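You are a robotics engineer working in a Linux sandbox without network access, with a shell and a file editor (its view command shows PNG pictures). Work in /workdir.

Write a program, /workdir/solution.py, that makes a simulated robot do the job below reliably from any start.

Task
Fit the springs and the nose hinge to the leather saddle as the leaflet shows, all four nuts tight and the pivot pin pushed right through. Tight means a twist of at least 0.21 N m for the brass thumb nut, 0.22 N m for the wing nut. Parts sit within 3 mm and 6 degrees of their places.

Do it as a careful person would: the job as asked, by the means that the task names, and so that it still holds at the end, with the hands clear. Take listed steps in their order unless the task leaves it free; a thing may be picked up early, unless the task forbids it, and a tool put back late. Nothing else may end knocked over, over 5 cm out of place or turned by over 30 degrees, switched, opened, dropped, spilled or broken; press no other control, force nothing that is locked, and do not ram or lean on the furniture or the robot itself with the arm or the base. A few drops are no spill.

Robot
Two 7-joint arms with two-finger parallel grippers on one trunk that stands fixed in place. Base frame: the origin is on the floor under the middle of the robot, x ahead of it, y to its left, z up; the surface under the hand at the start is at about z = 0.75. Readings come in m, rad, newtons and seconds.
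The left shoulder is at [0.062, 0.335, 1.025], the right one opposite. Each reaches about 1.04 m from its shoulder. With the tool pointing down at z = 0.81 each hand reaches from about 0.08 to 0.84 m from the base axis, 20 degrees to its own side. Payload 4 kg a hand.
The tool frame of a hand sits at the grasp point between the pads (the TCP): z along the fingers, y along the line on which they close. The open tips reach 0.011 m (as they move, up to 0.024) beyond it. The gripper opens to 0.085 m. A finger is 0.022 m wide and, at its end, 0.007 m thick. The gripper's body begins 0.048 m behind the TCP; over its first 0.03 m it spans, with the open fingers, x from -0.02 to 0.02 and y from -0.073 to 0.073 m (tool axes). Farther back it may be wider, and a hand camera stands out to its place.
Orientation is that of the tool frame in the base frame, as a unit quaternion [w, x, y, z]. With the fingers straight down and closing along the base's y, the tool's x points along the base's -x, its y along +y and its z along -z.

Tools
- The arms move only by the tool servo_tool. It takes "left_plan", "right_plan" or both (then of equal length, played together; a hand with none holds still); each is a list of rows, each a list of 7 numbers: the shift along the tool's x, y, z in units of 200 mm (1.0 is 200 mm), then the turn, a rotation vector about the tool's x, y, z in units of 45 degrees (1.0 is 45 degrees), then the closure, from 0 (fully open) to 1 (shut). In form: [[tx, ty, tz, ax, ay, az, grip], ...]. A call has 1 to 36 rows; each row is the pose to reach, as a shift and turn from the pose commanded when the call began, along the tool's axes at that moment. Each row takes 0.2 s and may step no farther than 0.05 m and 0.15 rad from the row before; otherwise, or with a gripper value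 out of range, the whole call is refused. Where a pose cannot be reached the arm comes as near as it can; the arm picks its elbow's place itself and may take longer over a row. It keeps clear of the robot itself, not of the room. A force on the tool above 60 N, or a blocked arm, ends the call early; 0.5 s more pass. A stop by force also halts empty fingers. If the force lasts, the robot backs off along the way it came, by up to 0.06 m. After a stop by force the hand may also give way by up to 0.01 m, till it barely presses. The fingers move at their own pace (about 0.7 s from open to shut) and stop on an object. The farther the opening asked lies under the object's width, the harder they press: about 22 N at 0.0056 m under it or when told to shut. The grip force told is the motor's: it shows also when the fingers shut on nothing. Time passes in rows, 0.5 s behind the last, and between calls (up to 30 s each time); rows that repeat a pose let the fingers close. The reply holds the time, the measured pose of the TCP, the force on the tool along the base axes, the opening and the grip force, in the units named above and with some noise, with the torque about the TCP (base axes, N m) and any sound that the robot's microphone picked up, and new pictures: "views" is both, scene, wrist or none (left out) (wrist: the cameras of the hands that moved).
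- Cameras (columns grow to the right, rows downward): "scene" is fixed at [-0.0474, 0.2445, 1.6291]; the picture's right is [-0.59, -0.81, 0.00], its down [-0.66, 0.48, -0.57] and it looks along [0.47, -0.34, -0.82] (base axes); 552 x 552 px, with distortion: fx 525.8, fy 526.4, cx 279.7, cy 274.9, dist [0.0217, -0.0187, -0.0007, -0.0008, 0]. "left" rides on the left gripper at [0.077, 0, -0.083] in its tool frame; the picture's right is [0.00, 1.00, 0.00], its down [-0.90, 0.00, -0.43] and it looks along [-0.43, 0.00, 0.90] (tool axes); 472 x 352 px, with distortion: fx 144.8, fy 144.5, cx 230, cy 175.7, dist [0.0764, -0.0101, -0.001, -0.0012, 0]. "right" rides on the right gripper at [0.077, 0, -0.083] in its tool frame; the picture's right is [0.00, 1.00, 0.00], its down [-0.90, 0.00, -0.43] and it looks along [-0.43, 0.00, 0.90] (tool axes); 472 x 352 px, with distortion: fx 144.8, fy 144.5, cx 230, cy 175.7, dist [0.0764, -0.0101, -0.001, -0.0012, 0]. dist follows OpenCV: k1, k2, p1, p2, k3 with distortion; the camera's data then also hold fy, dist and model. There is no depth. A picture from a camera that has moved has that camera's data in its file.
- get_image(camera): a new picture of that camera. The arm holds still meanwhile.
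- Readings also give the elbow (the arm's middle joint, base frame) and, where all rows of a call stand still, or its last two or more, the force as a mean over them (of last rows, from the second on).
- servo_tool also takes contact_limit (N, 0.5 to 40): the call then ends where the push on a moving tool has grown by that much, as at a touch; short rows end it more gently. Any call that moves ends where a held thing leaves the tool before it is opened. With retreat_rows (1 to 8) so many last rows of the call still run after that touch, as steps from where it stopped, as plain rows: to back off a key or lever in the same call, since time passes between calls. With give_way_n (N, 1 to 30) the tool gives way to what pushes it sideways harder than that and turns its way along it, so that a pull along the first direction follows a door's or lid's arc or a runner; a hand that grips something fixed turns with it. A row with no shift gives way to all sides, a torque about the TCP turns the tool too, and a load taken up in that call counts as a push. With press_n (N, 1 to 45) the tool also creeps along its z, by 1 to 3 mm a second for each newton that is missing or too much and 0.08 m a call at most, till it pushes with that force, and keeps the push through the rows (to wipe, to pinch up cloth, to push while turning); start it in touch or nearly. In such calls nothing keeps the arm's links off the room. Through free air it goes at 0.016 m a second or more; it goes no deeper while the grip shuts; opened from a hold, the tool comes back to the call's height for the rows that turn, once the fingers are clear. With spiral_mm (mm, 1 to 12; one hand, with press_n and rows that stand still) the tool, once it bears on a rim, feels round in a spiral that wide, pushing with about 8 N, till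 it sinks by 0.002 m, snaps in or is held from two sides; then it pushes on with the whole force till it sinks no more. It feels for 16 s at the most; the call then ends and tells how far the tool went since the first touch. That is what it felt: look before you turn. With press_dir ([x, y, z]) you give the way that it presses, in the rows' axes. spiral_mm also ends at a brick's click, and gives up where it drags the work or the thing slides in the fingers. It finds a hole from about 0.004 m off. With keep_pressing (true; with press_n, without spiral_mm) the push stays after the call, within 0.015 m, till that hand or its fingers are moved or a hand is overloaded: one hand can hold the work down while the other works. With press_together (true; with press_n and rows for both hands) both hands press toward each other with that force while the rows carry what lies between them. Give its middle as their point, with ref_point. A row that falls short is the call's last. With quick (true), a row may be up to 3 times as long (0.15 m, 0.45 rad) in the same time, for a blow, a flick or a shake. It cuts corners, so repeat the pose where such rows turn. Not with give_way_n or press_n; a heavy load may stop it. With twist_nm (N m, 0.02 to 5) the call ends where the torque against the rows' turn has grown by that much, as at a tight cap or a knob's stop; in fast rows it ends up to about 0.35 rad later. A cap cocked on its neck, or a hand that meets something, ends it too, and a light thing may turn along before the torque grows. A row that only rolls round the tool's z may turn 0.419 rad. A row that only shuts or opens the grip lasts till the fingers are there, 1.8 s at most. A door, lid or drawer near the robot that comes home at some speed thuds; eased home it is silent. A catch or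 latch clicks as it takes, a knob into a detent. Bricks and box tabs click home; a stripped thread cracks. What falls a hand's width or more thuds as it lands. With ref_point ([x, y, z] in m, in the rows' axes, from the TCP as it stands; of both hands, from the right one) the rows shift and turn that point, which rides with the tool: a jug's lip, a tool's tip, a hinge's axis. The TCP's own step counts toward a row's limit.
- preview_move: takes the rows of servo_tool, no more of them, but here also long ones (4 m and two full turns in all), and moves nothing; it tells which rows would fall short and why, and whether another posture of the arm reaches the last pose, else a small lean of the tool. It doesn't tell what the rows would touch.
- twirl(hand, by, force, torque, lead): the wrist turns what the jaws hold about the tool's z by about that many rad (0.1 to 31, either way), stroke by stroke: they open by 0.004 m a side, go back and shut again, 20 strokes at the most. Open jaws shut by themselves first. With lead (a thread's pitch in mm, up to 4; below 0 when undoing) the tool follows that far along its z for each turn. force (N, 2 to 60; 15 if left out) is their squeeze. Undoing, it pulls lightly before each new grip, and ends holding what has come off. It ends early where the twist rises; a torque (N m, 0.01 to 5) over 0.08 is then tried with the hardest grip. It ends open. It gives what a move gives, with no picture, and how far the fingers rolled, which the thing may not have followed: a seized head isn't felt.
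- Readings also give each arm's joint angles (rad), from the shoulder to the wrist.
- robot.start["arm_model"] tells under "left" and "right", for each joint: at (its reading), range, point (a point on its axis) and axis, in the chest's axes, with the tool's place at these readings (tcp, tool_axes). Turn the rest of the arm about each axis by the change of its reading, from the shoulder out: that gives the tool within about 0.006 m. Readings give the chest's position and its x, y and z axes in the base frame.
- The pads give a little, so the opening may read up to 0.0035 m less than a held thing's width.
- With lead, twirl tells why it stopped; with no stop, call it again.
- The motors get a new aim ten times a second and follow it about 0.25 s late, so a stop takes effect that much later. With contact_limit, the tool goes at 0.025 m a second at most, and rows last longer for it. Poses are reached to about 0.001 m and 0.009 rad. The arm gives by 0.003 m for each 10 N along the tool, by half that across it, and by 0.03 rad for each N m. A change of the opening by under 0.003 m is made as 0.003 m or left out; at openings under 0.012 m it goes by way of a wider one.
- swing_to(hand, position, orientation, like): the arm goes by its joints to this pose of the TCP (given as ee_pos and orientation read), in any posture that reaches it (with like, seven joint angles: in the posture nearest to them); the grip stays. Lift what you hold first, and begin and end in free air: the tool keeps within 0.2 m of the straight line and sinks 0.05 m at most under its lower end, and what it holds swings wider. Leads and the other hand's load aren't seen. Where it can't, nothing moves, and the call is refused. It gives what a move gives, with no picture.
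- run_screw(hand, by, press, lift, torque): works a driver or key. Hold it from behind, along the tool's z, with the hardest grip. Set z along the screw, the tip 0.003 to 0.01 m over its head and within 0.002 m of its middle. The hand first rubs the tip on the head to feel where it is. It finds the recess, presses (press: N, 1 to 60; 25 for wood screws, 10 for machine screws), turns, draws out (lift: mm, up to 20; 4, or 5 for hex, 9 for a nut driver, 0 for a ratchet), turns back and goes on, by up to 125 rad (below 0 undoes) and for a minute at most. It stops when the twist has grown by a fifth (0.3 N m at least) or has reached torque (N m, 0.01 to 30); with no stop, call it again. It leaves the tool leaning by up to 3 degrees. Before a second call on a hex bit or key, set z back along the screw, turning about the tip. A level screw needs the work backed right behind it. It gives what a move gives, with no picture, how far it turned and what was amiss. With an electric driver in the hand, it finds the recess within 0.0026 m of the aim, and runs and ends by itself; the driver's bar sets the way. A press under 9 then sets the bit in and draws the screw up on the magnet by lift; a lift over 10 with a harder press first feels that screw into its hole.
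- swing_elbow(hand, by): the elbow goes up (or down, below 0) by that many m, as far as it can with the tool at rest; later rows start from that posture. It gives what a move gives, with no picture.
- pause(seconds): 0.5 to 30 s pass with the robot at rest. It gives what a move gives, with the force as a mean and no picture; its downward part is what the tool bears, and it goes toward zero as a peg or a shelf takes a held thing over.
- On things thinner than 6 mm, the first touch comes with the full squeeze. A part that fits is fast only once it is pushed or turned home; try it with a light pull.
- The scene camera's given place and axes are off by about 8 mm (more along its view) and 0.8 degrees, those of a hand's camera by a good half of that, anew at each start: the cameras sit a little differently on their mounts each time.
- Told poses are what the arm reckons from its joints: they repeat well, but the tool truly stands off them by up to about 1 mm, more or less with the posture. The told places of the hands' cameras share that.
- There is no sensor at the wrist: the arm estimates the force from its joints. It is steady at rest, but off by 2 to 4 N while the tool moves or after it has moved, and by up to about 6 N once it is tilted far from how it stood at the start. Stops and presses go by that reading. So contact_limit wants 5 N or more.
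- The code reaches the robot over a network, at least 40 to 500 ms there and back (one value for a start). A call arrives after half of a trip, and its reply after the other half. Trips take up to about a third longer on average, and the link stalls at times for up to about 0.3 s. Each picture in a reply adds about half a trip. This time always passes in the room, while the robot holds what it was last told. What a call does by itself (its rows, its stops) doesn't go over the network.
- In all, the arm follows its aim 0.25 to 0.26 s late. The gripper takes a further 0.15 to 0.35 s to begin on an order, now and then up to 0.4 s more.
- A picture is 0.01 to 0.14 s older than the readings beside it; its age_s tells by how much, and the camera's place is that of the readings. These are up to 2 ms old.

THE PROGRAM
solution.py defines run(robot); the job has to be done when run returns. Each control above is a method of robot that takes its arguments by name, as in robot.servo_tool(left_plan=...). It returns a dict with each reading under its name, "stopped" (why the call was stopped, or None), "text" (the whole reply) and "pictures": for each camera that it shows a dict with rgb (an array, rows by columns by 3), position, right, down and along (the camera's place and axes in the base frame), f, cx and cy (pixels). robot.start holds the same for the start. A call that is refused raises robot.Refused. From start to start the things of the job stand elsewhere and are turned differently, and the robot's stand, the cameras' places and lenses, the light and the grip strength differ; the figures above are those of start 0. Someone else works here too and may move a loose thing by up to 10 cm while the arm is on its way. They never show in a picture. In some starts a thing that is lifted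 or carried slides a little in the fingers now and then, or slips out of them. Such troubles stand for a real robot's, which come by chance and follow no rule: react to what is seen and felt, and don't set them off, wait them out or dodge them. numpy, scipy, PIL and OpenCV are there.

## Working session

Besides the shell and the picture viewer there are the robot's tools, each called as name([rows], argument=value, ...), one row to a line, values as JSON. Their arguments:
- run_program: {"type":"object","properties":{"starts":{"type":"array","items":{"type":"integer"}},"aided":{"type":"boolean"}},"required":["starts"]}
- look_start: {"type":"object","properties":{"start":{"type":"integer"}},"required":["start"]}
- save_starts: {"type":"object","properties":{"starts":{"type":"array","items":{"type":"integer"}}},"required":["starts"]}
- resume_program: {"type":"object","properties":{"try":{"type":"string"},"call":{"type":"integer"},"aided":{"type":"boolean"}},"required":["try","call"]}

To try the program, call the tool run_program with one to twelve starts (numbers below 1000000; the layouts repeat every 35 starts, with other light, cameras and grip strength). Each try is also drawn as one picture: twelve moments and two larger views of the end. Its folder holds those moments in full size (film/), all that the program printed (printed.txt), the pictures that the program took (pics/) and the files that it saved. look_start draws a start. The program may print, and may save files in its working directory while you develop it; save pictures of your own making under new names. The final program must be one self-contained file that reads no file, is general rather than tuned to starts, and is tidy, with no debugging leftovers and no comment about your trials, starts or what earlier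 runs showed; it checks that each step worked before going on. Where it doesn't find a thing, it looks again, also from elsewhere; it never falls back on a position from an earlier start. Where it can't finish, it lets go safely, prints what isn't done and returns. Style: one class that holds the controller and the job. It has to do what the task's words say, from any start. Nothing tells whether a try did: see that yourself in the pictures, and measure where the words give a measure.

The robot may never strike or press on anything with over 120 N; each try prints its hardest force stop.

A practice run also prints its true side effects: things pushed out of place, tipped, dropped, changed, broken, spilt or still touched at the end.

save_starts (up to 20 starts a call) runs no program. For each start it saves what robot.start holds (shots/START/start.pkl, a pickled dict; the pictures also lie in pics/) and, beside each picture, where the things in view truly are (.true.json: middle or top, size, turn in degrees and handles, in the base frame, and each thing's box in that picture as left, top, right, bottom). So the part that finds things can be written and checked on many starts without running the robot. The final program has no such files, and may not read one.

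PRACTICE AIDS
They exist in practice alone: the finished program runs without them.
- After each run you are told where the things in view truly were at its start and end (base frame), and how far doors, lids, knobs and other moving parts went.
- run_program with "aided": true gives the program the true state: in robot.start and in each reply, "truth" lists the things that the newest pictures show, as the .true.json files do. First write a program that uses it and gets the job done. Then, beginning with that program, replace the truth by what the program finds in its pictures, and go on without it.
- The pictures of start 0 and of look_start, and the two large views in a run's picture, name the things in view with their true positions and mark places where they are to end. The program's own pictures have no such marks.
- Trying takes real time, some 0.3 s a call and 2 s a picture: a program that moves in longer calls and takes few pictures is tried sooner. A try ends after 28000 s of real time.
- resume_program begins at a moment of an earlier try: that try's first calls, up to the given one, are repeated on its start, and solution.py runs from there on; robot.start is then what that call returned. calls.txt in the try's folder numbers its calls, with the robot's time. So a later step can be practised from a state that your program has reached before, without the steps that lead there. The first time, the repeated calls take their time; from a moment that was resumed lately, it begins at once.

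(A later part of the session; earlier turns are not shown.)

```bash
cd /workdir && cat src/*.py | diff -q - solution.py && echo same && wc -l solution.py && python3 -m py_compile solution.py && cat last.py && ls
```

```text
same
2124 solution.py
import glob,cv2,sys,numpy as np
rows=[]
for d in sorted(glob.glob(f'/workdir/runs/{sys.argv[1]}_*')):
    f=sorted(glob.glob(d+'/pics/*.png'),key=lambda p:int(p.split('/')[-1].split('_')[0]))
    im=cv2.imread(f[-2])[:230,130:472]; im=cv2.resize(im,None,fx=1.2,fy=1.2); cv2.putText(im,d[-3:],(5,20),0,0.7,(0,255,255),2); rows.append(im)
    print(d[-3:],'twirls',open(d+'/calls.txt').read().count('twirl'))
rows+=[np.zeros_like(rows[0])]*(-len(rows)%3)
cv2.imwrite('/workdir/v/a.png',np.vstack([np.hstack(rows[i:i+3]) for i in range(0,len(rows),3)]))
Ts.pkl
__pycache__
ba0.pkl
ba0.py
build.sh
cache
cam.py
dev.py
e1.py
ed.py
fit2.py
fit3.py
fit4.py
last.py
last.sh
lg.sh
lib0.py
lib1.py
log.txt
mon.sh
mont.py
ortho.py
pics
pp.py
riv.py
rough.pkl
runs
shapefit.py
shots
show.sh
sm.sh
solution.py
src
start0
survey0.py
t1.py
t2.py
t3.py
tail.py
truth.py
v
views.pkl
```

```bash
cd /workdir && python3 last.py 073; ls -la v/a.png
```

```text
536 twirls 2
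541 twirls 2
542 twirls 4
543 twirls 2
546 twirls 2
548 twirls 3
550 twirls 2
552 twirls 2
-rw-r--r-- 1 agent agent 1282159 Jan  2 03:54 v/a.png
```

View /workdir/v/a.png

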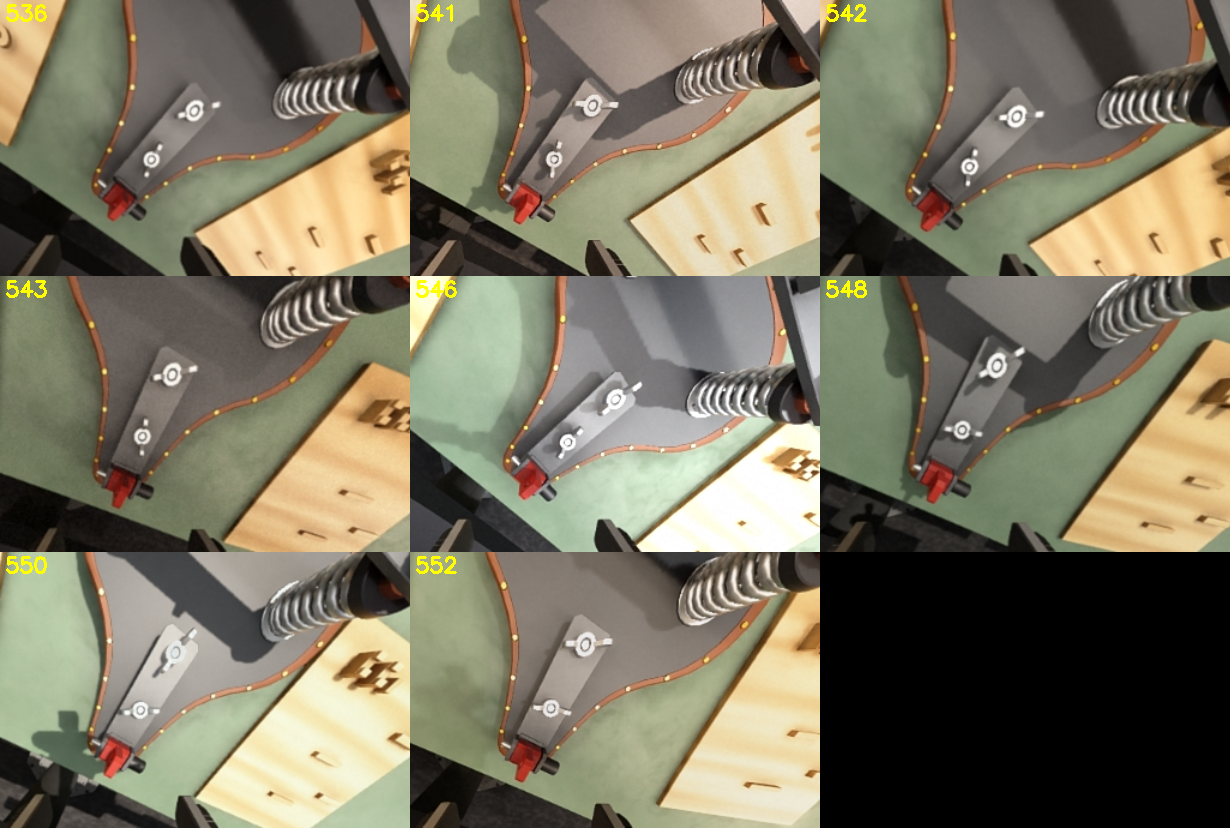

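```bash
cd /workdir; for d in runs/073_*; do echo "== $d"; ls $d; cat $d/printed.txt | tail -25; done
```

```text
== runs/073_start536
calls.txt
film
film.png
pics
printed.txt
solution.py
thumb nut on the left long stud: the thumb nut slipped out of the fingers.
All parts are fitted and all four nuts are tight.
== runs/073_start541
calls.txt
film
film.png
pics
printed.txt
solution.py
spring on the left long stud: the spring seems to have moved.
spring on the left long stud: the spring is no longer where it was.
All parts are fitted and all four nuts are tight.
== runs/073_start542
calls.txt
film
film.png
pics
printed.txt
solution.py
spring cup on the left long stud: the spring cup slipped out of the fingers.
All parts are fitted and all four nuts are tight.
== runs/073_start543
calls.txt
film
film.png
pics
printed.txt
solution.py
pivot block in the clevis: the pivot block slipped out of the fingers.
All parts are fitted and all four nuts are tight.
== runs/073_start546
calls.txt
film
film.png
pics
printed.txt
solution.py
spring on the right long stud: the spring is no longer where it was.
spring on the right long stud: the spring is nowhere near its last place.
spring on the left long stud: the spring is no longer where it was.
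spring on the left long stud: the spring is nowhere near its last place.
All parts are fitted and all four nuts are tight.
== runs/073_start548
calls.txt
film
film.png
pics
printed.txt
solution.py
All parts are fitted and all four nuts are tight.
== runs/073_start550
calls.txt
film
film.png
pics
printed.txt
solution.py
wing nut on the front nose stud: the wing nut is no longer where it was.
All parts are fitted and all four nuts are tight.
== runs/073_start552
calls.txt
film
film.png
pics
printed.txt
solution.py
spacer on the front nose stud: the spacer slipped out of the fingers.
All parts are fitted and all four nuts are tight.
```

```bash
cd /workdir && for d in runs/072_* runs/073_*; do cmp -s $d/solution.py solution.py && echo -n "same " || echo -n "DIFF:$d "; done; echo; df -h /workdir | tail -1; du -sh runs
```

```text
same same same same same same same same same same same same same same same same 
/dev/vda        252G  8.3G   73G  11% /
6.7G	runs
```

run_program(starts=[554,556,557,559])

```text
start 554: the program ran to its end; ended at 2125 s after 983 calls; force stops 0; side effects: none; picture: runs/074_start554/film.png
truly, at the start (base frame, m): coil spring middle [0.632, 0.103, 0.794], turned -35.0 degrees; spring cup middle [0.547, 0.166, 0.767], turned 32.0 degrees; thick leather washer middle [0.48, 0.152, 0.77], turned -92.0 degrees; coil spring middle [0.789, 0.191, 0.784], turned 60.0 degrees; spring cup middle [0.527, 0.358, 0.757], turned -12.0 degrees; thick leather washer middle [0.478, 0.087, 0.77], turned -92.0 degrees; spring cross bar middle [0.563, -0.586, 0.772], turned -68.0 degrees; thick leather washer middle [0.415, 0.154, 0.77], turned -92.0 degrees; hinge spacer middle [0.451, 0.354, 0.755], turned -179.0 degrees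; thick leather washer middle [0.413, 0.089, 0.77], turned -92.0 degrees; hinge spacer middle [0.437, 0.255, 0.765], turned 45.0 degrees; nose hinge middle [0.448, -0.503, 0.774], turned 32.0 degrees; pivot block middle [0.757, -0.358, 0.777], turned -105.0 degrees; pivot pin middle [0.625, -0.371, 0.78], turned -90.0 degrees; brass thumb nut middle [0.617, 0.225, 0.767], turned -92.0 degrees; brass thumb nut middle [0.549, 0.227, 0.767], turned -92.0 degrees
truly, at the end (base frame, m): coil spring middle [0.602, -0.194, 0.833], turned 99.0 degrees; spring cup middle [0.602, -0.194, 0.868], turned 84.0 degrees; coil spring middle [0.605, -0.043, 0.833], turned 57.0 degrees; spring cup middle [0.604, -0.044, 0.868], turned -6.0 degrees; thick leather washer middle [0.526, -0.118, 0.799], turned -52.0 degrees; spring cross bar middle [0.604, -0.12, 0.897], turned -91.0 degrees; thick leather washer middle [0.47, -0.117, 0.799], turned 10.0 degrees; nose hinge middle [0.471, -0.118, 0.827], turned -92.0 degrees; pivot block middle [0.415, -0.115, 0.844], turned 88.0 degrees; pivot pin middle [0.415, -0.121, 0.828], turned -92.0 degrees; brass thumb nut middle [0.603, -0.194, 0.894], turned 83.0 degrees; brass thumb nut middle [0.605, -0.044, 0.894], turned -6.0 degrees; wing nut middle [0.526, -0.118, 0.828], turned 160.0 degrees; wing nut middle [0.47, -0.117, 0.828], turned -71.0 degrees; rib board middle [0.524, -0.415, 0.765], turned -90.0 degrees
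wing nut on the front nose stud: the wing nut is no longer where it was.
spring cup on the right long stud: the spring cup seems to have moved.
spring cup on the right long stud: the spring cup is no longer where it was.
All parts are fitted and all four nuts are tight.

start 556: the program ran to its end; ended at 2626 s after 1081 calls; force stops 0; side effects: none; picture: runs/074_start556/film.png
truly, at the start (base frame, m): coil spring middle [0.708, 0.153, 0.768], turned 86.0 degrees; spring cup middle [0.347, 0.145, 0.757], turned 1.0 degrees; thick leather washer middle [0.49, 0.22, 0.77], turned -90.0 degrees; coil spring middle [0.643, 0.227, 0.794], turned 43.0 degrees; spring cup middle [0.727, 0.089, 0.757], turned 78.0 degrees; thick leather washer middle [0.49, 0.155, 0.77], turned -90.0 degrees; spring cross bar middle [0.544, -0.424, 0.784], turned -4.0 degrees; thick leather washer middle [0.425, 0.22, 0.77], turned -90.0 degrees; hinge spacer middle [0.588, 0.351, 0.758], turned 174.0 degrees; thick leather washer middle [0.425, 0.155, 0.77], turned -90.0 degrees; hinge spacer middle [0.786, 0.314, 0.755], turned -130.0 degrees; nose hinge middle [0.504, -0.357, 0.782], turned -94.0 degrees; pivot block middle [0.595, -0.542, 0.777], turned 12.0 degrees; pivot pin middle [0.642, -0.311, 0.78], turned -94.0 degrees; brass thumb nut middle [0.709, 0.312, 0.757], turned -52.0 degrees; brass thumb nut middle [0.513, 0.299, 0.767], turned -73.0 degrees
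truly, at the end (base frame, m): coil spring middle [0.603, -0.146, 0.833], turned 129.0 degrees; spring cup middle [0.606, 0.005, 0.868], turned -1.0 degrees; coil spring middle [0.606, 0.005, 0.833], turned 43.0 degrees; spring cup middle [0.603, -0.145, 0.868], turned -77.0 degrees; thick leather washer middle [0.527, -0.068, 0.799], turned -84.0 degrees; spring cross bar middle [0.605, -0.07, 0.897], turned -91.0 degrees; nose hinge middle [0.472, -0.068, 0.827], turned -92.0 degrees; pivot block middle [0.416, -0.066, 0.844], turned -92.0 degrees; pivot pin middle [0.416, -0.071, 0.828], turned -92.0 degrees; brass thumb nut middle [0.606, 0.005, 0.894], turned 129.0 degrees; brass thumb nut middle [0.603, -0.145, 0.894], turned 177.0 degrees; wing nut middle [0.527, -0.069, 0.828], turned 134.0 degrees; wing nut middle [0.471, -0.068, 0.828], turned 22.0 degrees; rib board middle [0.54, -0.349, 0.765], turned -94.0 degrees
spacer on the rear nose stud: the spacer slipped out of the fingers.
wing nut on the rear nose stud: the wing nut slipped out of the fingers.
spring cup on the right long stud: the spring cup slipped out of the fingers.
thumb nut on the left long stud: the thumb nut seems to have moved.
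thumb nut on the left long stud: the thumb nut is no longer where it was.
All parts are fitted and all four nuts are tight.

start 557: the program ran to its end; ended at 2076 s after 966 calls; force stops 0; side effects: none; picture: runs/074_start557/film.png
truly, at the start (base frame, m): coil spring middle [0.695, 0.213, 0.794], turned 33.0 degrees; spring cup middle [0.501, 0.459, 0.757], turned 30.0 degrees; thick leather washer middle [0.54, 0.27, 0.77], turned -90.0 degrees; coil spring middle [0.762, 0.27, 0.784], turned -84.0 degrees; spring cup middle [0.407, 0.159, 0.757], turned 128.0 degrees; thick leather washer middle [0.54, 0.205, 0.77], turned -90.0 degrees; spring cross bar middle [0.545, -0.478, 0.766], turned 5.0 degrees; thick leather washer middle [0.475, 0.27, 0.77], turned -90.0 degrees; hinge spacer middle [0.588, 0.141, 0.755], turned 73.0 degrees; thick leather washer middle [0.475, 0.205, 0.77], turned -90.0 degrees; hinge spacer middle [0.619, 0.456, 0.755], turned -97.0 degrees; nose hinge middle [0.604, -0.321, 0.782], turned -81.0 degrees; pivot block middle [0.436, -0.184, 0.763], turned -53.0 degrees; pivot pin middle [0.729, -0.247, 0.78], turned -81.0 degrees; brass thumb nut middle [0.745, 0.349, 0.757], turned 173.0 degrees; brass thumb nut middle [0.607, 0.347, 0.767], turned -90.0 degrees
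truly, at the end (base frame, m): coil spring middle [0.652, -0.095, 0.833], turned -110.0 degrees; spring cup middle [0.653, 0.055, 0.868], turned 13.0 degrees; coil spring middle [0.654, 0.054, 0.833], turned -81.0 degrees; spring cup middle [0.653, -0.096, 0.868], turned 74.0 degrees; thick leather washer middle [0.575, -0.021, 0.799], turned -90.0 degrees; spring cross bar middle [0.653, -0.02, 0.897], turned 90.0 degrees; thick leather washer middle [0.52, -0.021, 0.799], turned -155.0 degrees; nose hinge middle [0.521, -0.021, 0.827], turned -91.0 degrees; pivot block middle [0.466, -0.021, 0.844], turned 89.0 degrees; pivot pin middle [0.465, -0.026, 0.828], turned -91.0 degrees; brass thumb nut middle [0.654, 0.054, 0.894], turned 24.0 degrees; brass thumb nut middle [0.653, -0.096, 0.894], turned 162.0 degrees; wing nut middle [0.575, -0.021, 0.828], turned 137.0 degrees; wing nut middle [0.519, -0.021, 0.828], turned -161.0 degrees
spacer on the rear nose stud: the spacer seems to have moved.
spacer on the rear nose stud: the spacer is no longer where it was.
wing nut on the front nose stud: the wing nut is no longer where it was.
All parts are fitted and all four nuts are tight.

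start 559: the program ran to its end; ended at 2059 s after 909 calls; force stops 0; side effects: none; picture: runs/074_start559/film.png
truly, at the start (base frame, m): coil spring middle [0.718, 0.204, 0.784], turned 66.0 degrees; spring cup middle [0.363, 0.334, 0.757], turned -21.0 degrees; thick leather washer middle [0.49, 0.32, 0.77], turned -90.0 degrees; coil spring middle [0.713, 0.282, 0.784], turned 48.0 degrees; spring cup middle [0.392, 0.476, 0.757], turned 108.0 degrees; thick leather washer middle [0.49, 0.255, 0.77], turned -90.0 degrees; spring cross bar middle [0.695, -0.326, 0.78], turned -180.0 degrees; thick leather washer middle [0.425, 0.32, 0.77], turned -90.0 degrees; hinge spacer middle [0.77, 0.345, 0.755], turned -149.0 degrees; thick leather washer middle [0.425, 0.255, 0.77], turned -90.0 degrees; hinge spacer middle [0.482, 0.447, 0.758], turned 176.0 degrees; nose hinge middle [0.549, -0.257, 0.782], turned -88.0 degrees; pivot block middle [0.536, -0.449, 0.777], turned 63.0 degrees; pivot pin middle [0.682, -0.199, 0.78], turned -88.0 degrees; brass thumb nut middle [0.625, 0.397, 0.767], turned -90.0 degrees; brass thumb nut middle [0.557, 0.397, 0.767], turned -90.0 degrees
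truly, at the end (base frame, m): coil spring middle [0.606, -0.045, 0.833], turned 70.0 degrees; spring cup middle [0.606, -0.045, 0.868], turned -28.0 degrees; coil spring middle [0.607, 0.105, 0.833], turned 34.0 degrees; spring cup middle [0.607, 0.105, 0.868], turned 115.0 degrees; thick leather washer middle [0.527, 0.031, 0.799], turned -102.0 degrees; spring cross bar middle [0.606, 0.03, 0.897], turned -90.0 degrees; thick leather washer middle [0.472, 0.031, 0.799], turned -95.0 degrees; hinge spacer middle [0.472, 0.031, 0.807], turned -158.0 degrees; nose hinge middle [0.473, 0.031, 0.827], turned -91.0 degrees; pivot block middle [0.418, 0.032, 0.844], turned 90.0 degrees; pivot pin middle [0.417, 0.027, 0.828], turned -91.0 degrees; brass thumb nut middle [0.605, -0.045, 0.894], turned -71.0 degrees; brass thumb nut middle [0.606, 0.105, 0.894], turned -161.0 degrees; wing nut middle [0.528, 0.03, 0.828], turned 175.0 degrees; wing nut middle [0.472, 0.031, 0.828], turned 9.0 degrees; peg board middle [0.525, 0.325, 0.76], turned -90.0 degrees
All parts are fitted and all four nuts are tight.
```

```bash
cd /workdir; python3 last.py 074; grep -n "twirl" runs/074_start55*/calls.txt | cut -c1-420; grep -h -c "slipped" runs/07[234]_*/printed.txt | tr '\n' ' '; echo; grep -n "twirl" -B25 -A25 solution.py | sed -n 1,140p
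```

```text
554 twirls 2
556 twirls 2
557 twirls 2
559 twirls 2
runs/074_start554/calls.txt:876:876 1883.5 s twirl
runs/074_start554/calls.txt:958:958 2078.2 s twirl
runs/074_start556/calls.txt:936:936 2274.5 s twirl
runs/074_start556/calls.txt:1052:1052 2568.4 s twirl
runs/074_start557/calls.txt:859:859 1827.1 s twirl
runs/074_start557/calls.txt:941:941 2028.1 s twirl
runs/074_start559/calls.txt:804:804 1801.3 s twirl
runs/074_start559/calls.txt:886:886 2010.6 s twirl
0 1 1 1 4 0 0 1 1 0 1 1 0 0 0 1 0 3 0 0 
2021-        change = inverse(goal) @ seen.pose
2022-        seat.to_go = max(change[2, 3], 0)
2023-        nut = leant_to(arm, goal @ shift(seat.to_go * Z) @ turn(Z, heading(change[:, 0])))
2024-        poses = [nut @ turn(Z, spin) @ seat.grasp for spin in range(0, 360, seat.kind.period or 15)]
2025-        stroke, opening = STROKES[seat.kind.name]
2026-        pose = min(poses, key=lambda pose: np.inf if (joints := posture(arm, pose, stroke)) is None else abs(joints[4]))
2027-        self.travel(arm, raised(pose, 0.035), stroke)
2028-        self.set_opening(arm, opening)
2029-        if self.push(arm, pose, 2) > 2 * MM:
2030-            raise RuntimeError(f'the fingers met something beside the {seat.name}')
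2031-        self.roll(arm, pose @ turn(Z, stroke), 1)
2032-        self.tighten(arm, seat, pose @ turn(Z, stroke))
2033-
2034-    def wrench(self, arm):
2035-        """Turns on in small steps; returns whether the twist at rest rose well over what is asked."""
2036-        for _ in range(16):
2037-            self.play(arm, np.tile([0, 0, 0, 0, 0, 3.0], (3, 1)), [0] * 3)
2038-            if self.reading(arm, 'moment')[2] > 0.55:
2039-                return True
2040-        return False
2041-
2042-    def pinch_tight(self, arm, seat, pose):
2043-        """Turns a seated round nut as hard as the pads can; returns whether that is more than is asked."""
2044-        for torque in (1.45 * seat.twist, 1.2 * seat.twist, 1.05 * seat.twist):
2045-            self.move(arm, rolled_like(pose, arm.aim))
2046:            self.readings = self.robot.twirl(hand=arm.side, by=3, force=60, torque=torque, lead=PITCH / MM)
2047-            arm.aim, arm.opening = self.measured(arm), self.reading(arm, 'grip_width')
2048-            if 'rose to the torque' in self.readings['text']:
2049-                return True
2050-        return False
2051-
2052-    # ------------------------------------------------------------ the whole
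2053-
2054-    def withdraw(self):
2055-        """Frees and lifts both hands after a setback."""
2056-        for arm in self.arms:
2057-            try:
2058-                if abs(self.joints(arm)[6]) > arm.limits[6] - 3:
2059-                    self.glide(arm, [0, 0, 0, 0, 0, -15 * np.sign(self.joints(arm)[6])])
2060-                if arm.aim[2, 3] < TABLE + 0.2:
2061-                    self.move(arm, shift(0.03 * way_out(arm.aim)) @ arm.aim, 10)
2062-                if arm.load:
2063-                    self.lay_aside(arm)
2064-            except Exception as setback:
2065-                print(f'While withdrawing: {setback}.')
2066-
2067-    def advance(self, seat, attempt):
2068-        """One step toward having a seat done."""
2069-        spin = (0, 0, 30, -30)[attempt % 4]
2070-        for arm in self.arms:
2071-            if arm.load:
```

View /workdir/runs/074_start556/film.png

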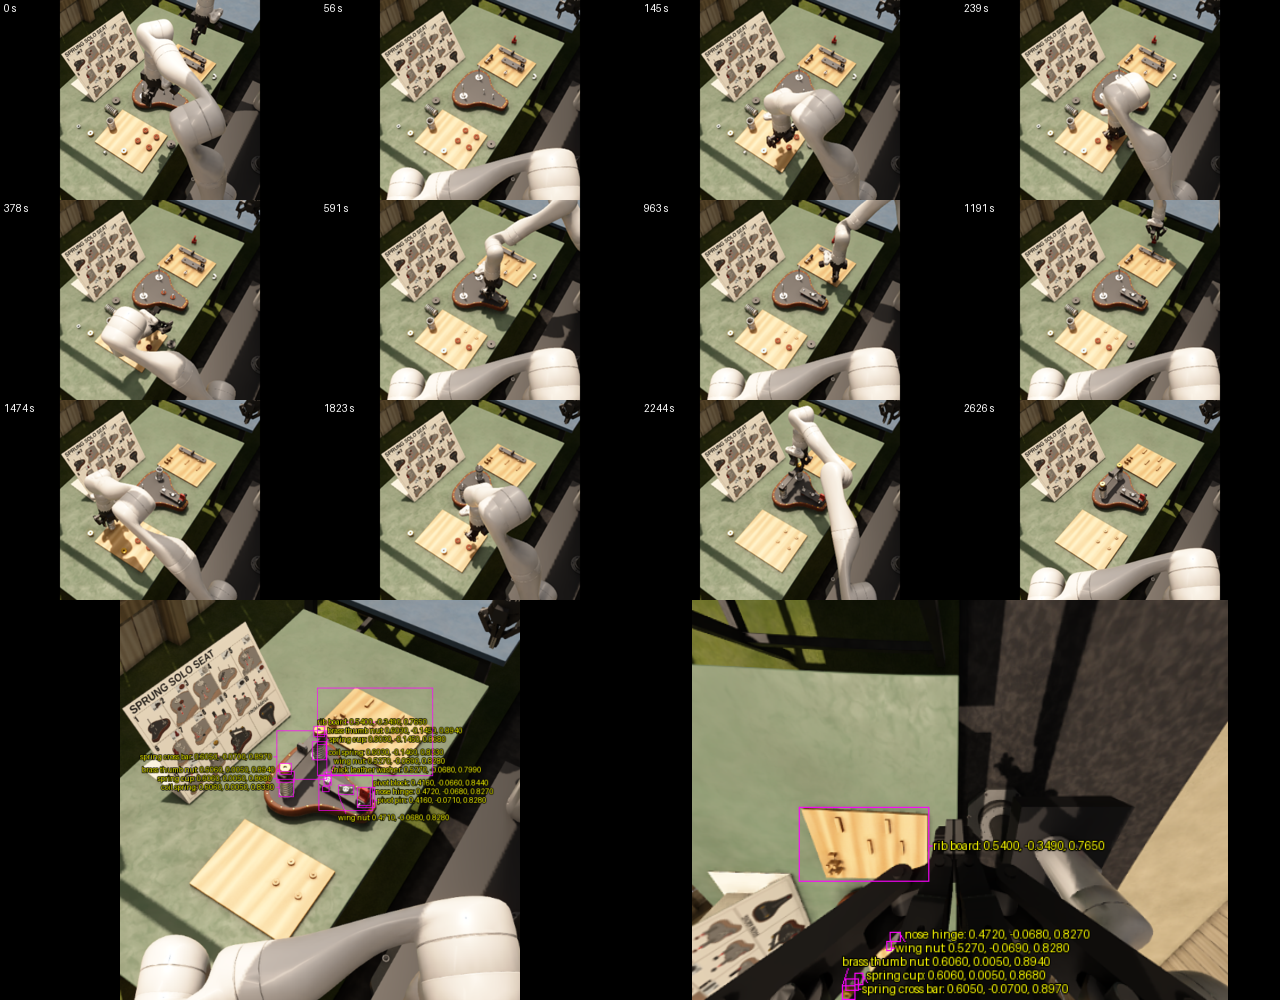

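View /workdir/v/a.png

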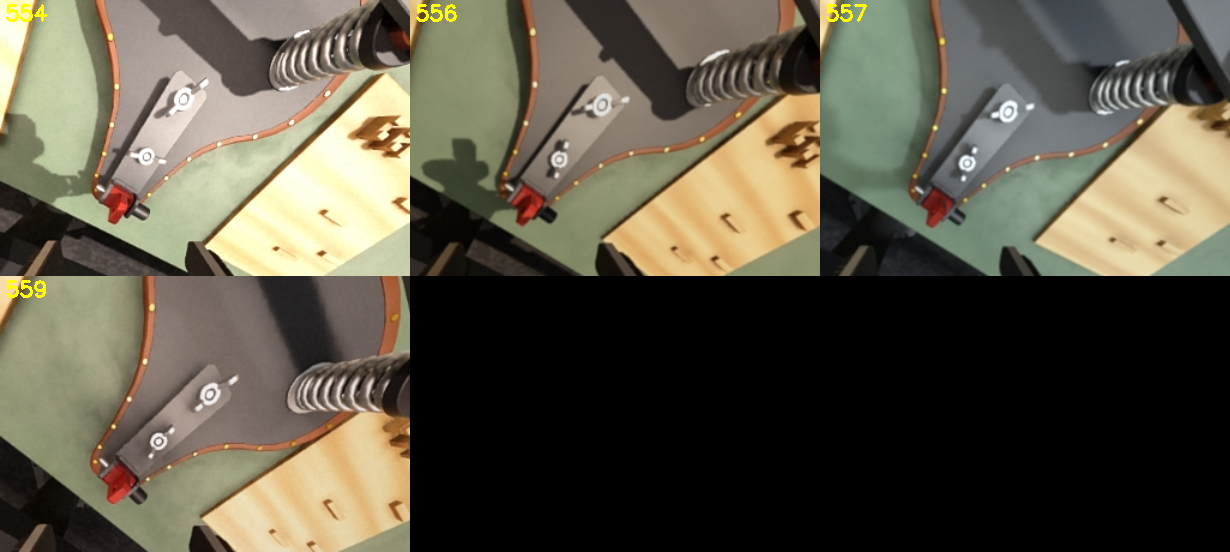

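```bash
cd /workdir && for d in runs/07[234]_*; do echo "$d: $(grep twirl $d/calls.txt | awk '{printf $1" "}') slips=$(grep -c slipped $d/printed.txt) last=$(tail -1 $d/printed.txt | cut -c1-30)"; done; cat src/*.py | cmp - solution.py && echo unchanged
```

```text
runs/072_start474: 864 949  slips=0 last=All parts are fitted and all f
runs/072_start526: 999 1081  slips=1 last=All parts are fitted and all f
runs/072_start527: 851 933  slips=1 last=All parts are fitted and all f
runs/072_start529: 896 978 980  slips=1 last=All parts are fitted and all f
runs/072_start530: 1017 1099 1101  slips=4 last=All parts are fitted and all f
runs/072_start533: 844 930  slips=0 last=All parts are fitted and all f
runs/072_start534: 878 880 964 966  slips=0 last=All parts are fitted and all f
runs/072_start535: 783 785 898 900  slips=1 last=All parts are fitted and all f
runs/073_start536: 760 870  slips=1 last=All parts are fitted and all f
runs/073_start541: 841 923  slips=0 last=All parts are fitted and all f
runs/073_start542: 908 910 992 994  slips=1 last=All parts are fitted and all f
runs/073_start543: 926 1008  slips=1 last=All parts are fitted and all f
runs/073_start546: 928 1010  slips=0 last=All parts are fitted and all f
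runs/073_start548: 923 1043 1045  slips=0 last=All parts are fitted and all f
runs/073_start550: 842 933  slips=0 last=All parts are fitted and all f
runs/073_start552: 860 970  slips=1 last=All parts are fitted and all f
runs/074_start554: 876 958  slips=0 last=All parts are fitted and all f
runs/074_start556: 936 1052  slips=3 last=All parts are fitted and all f
runs/074_start557: 859 941  slips=0 last=All parts are fitted and all f
runs/074_start559: 804 886  slips=0 last=All parts are fitted and all f
unchanged
```

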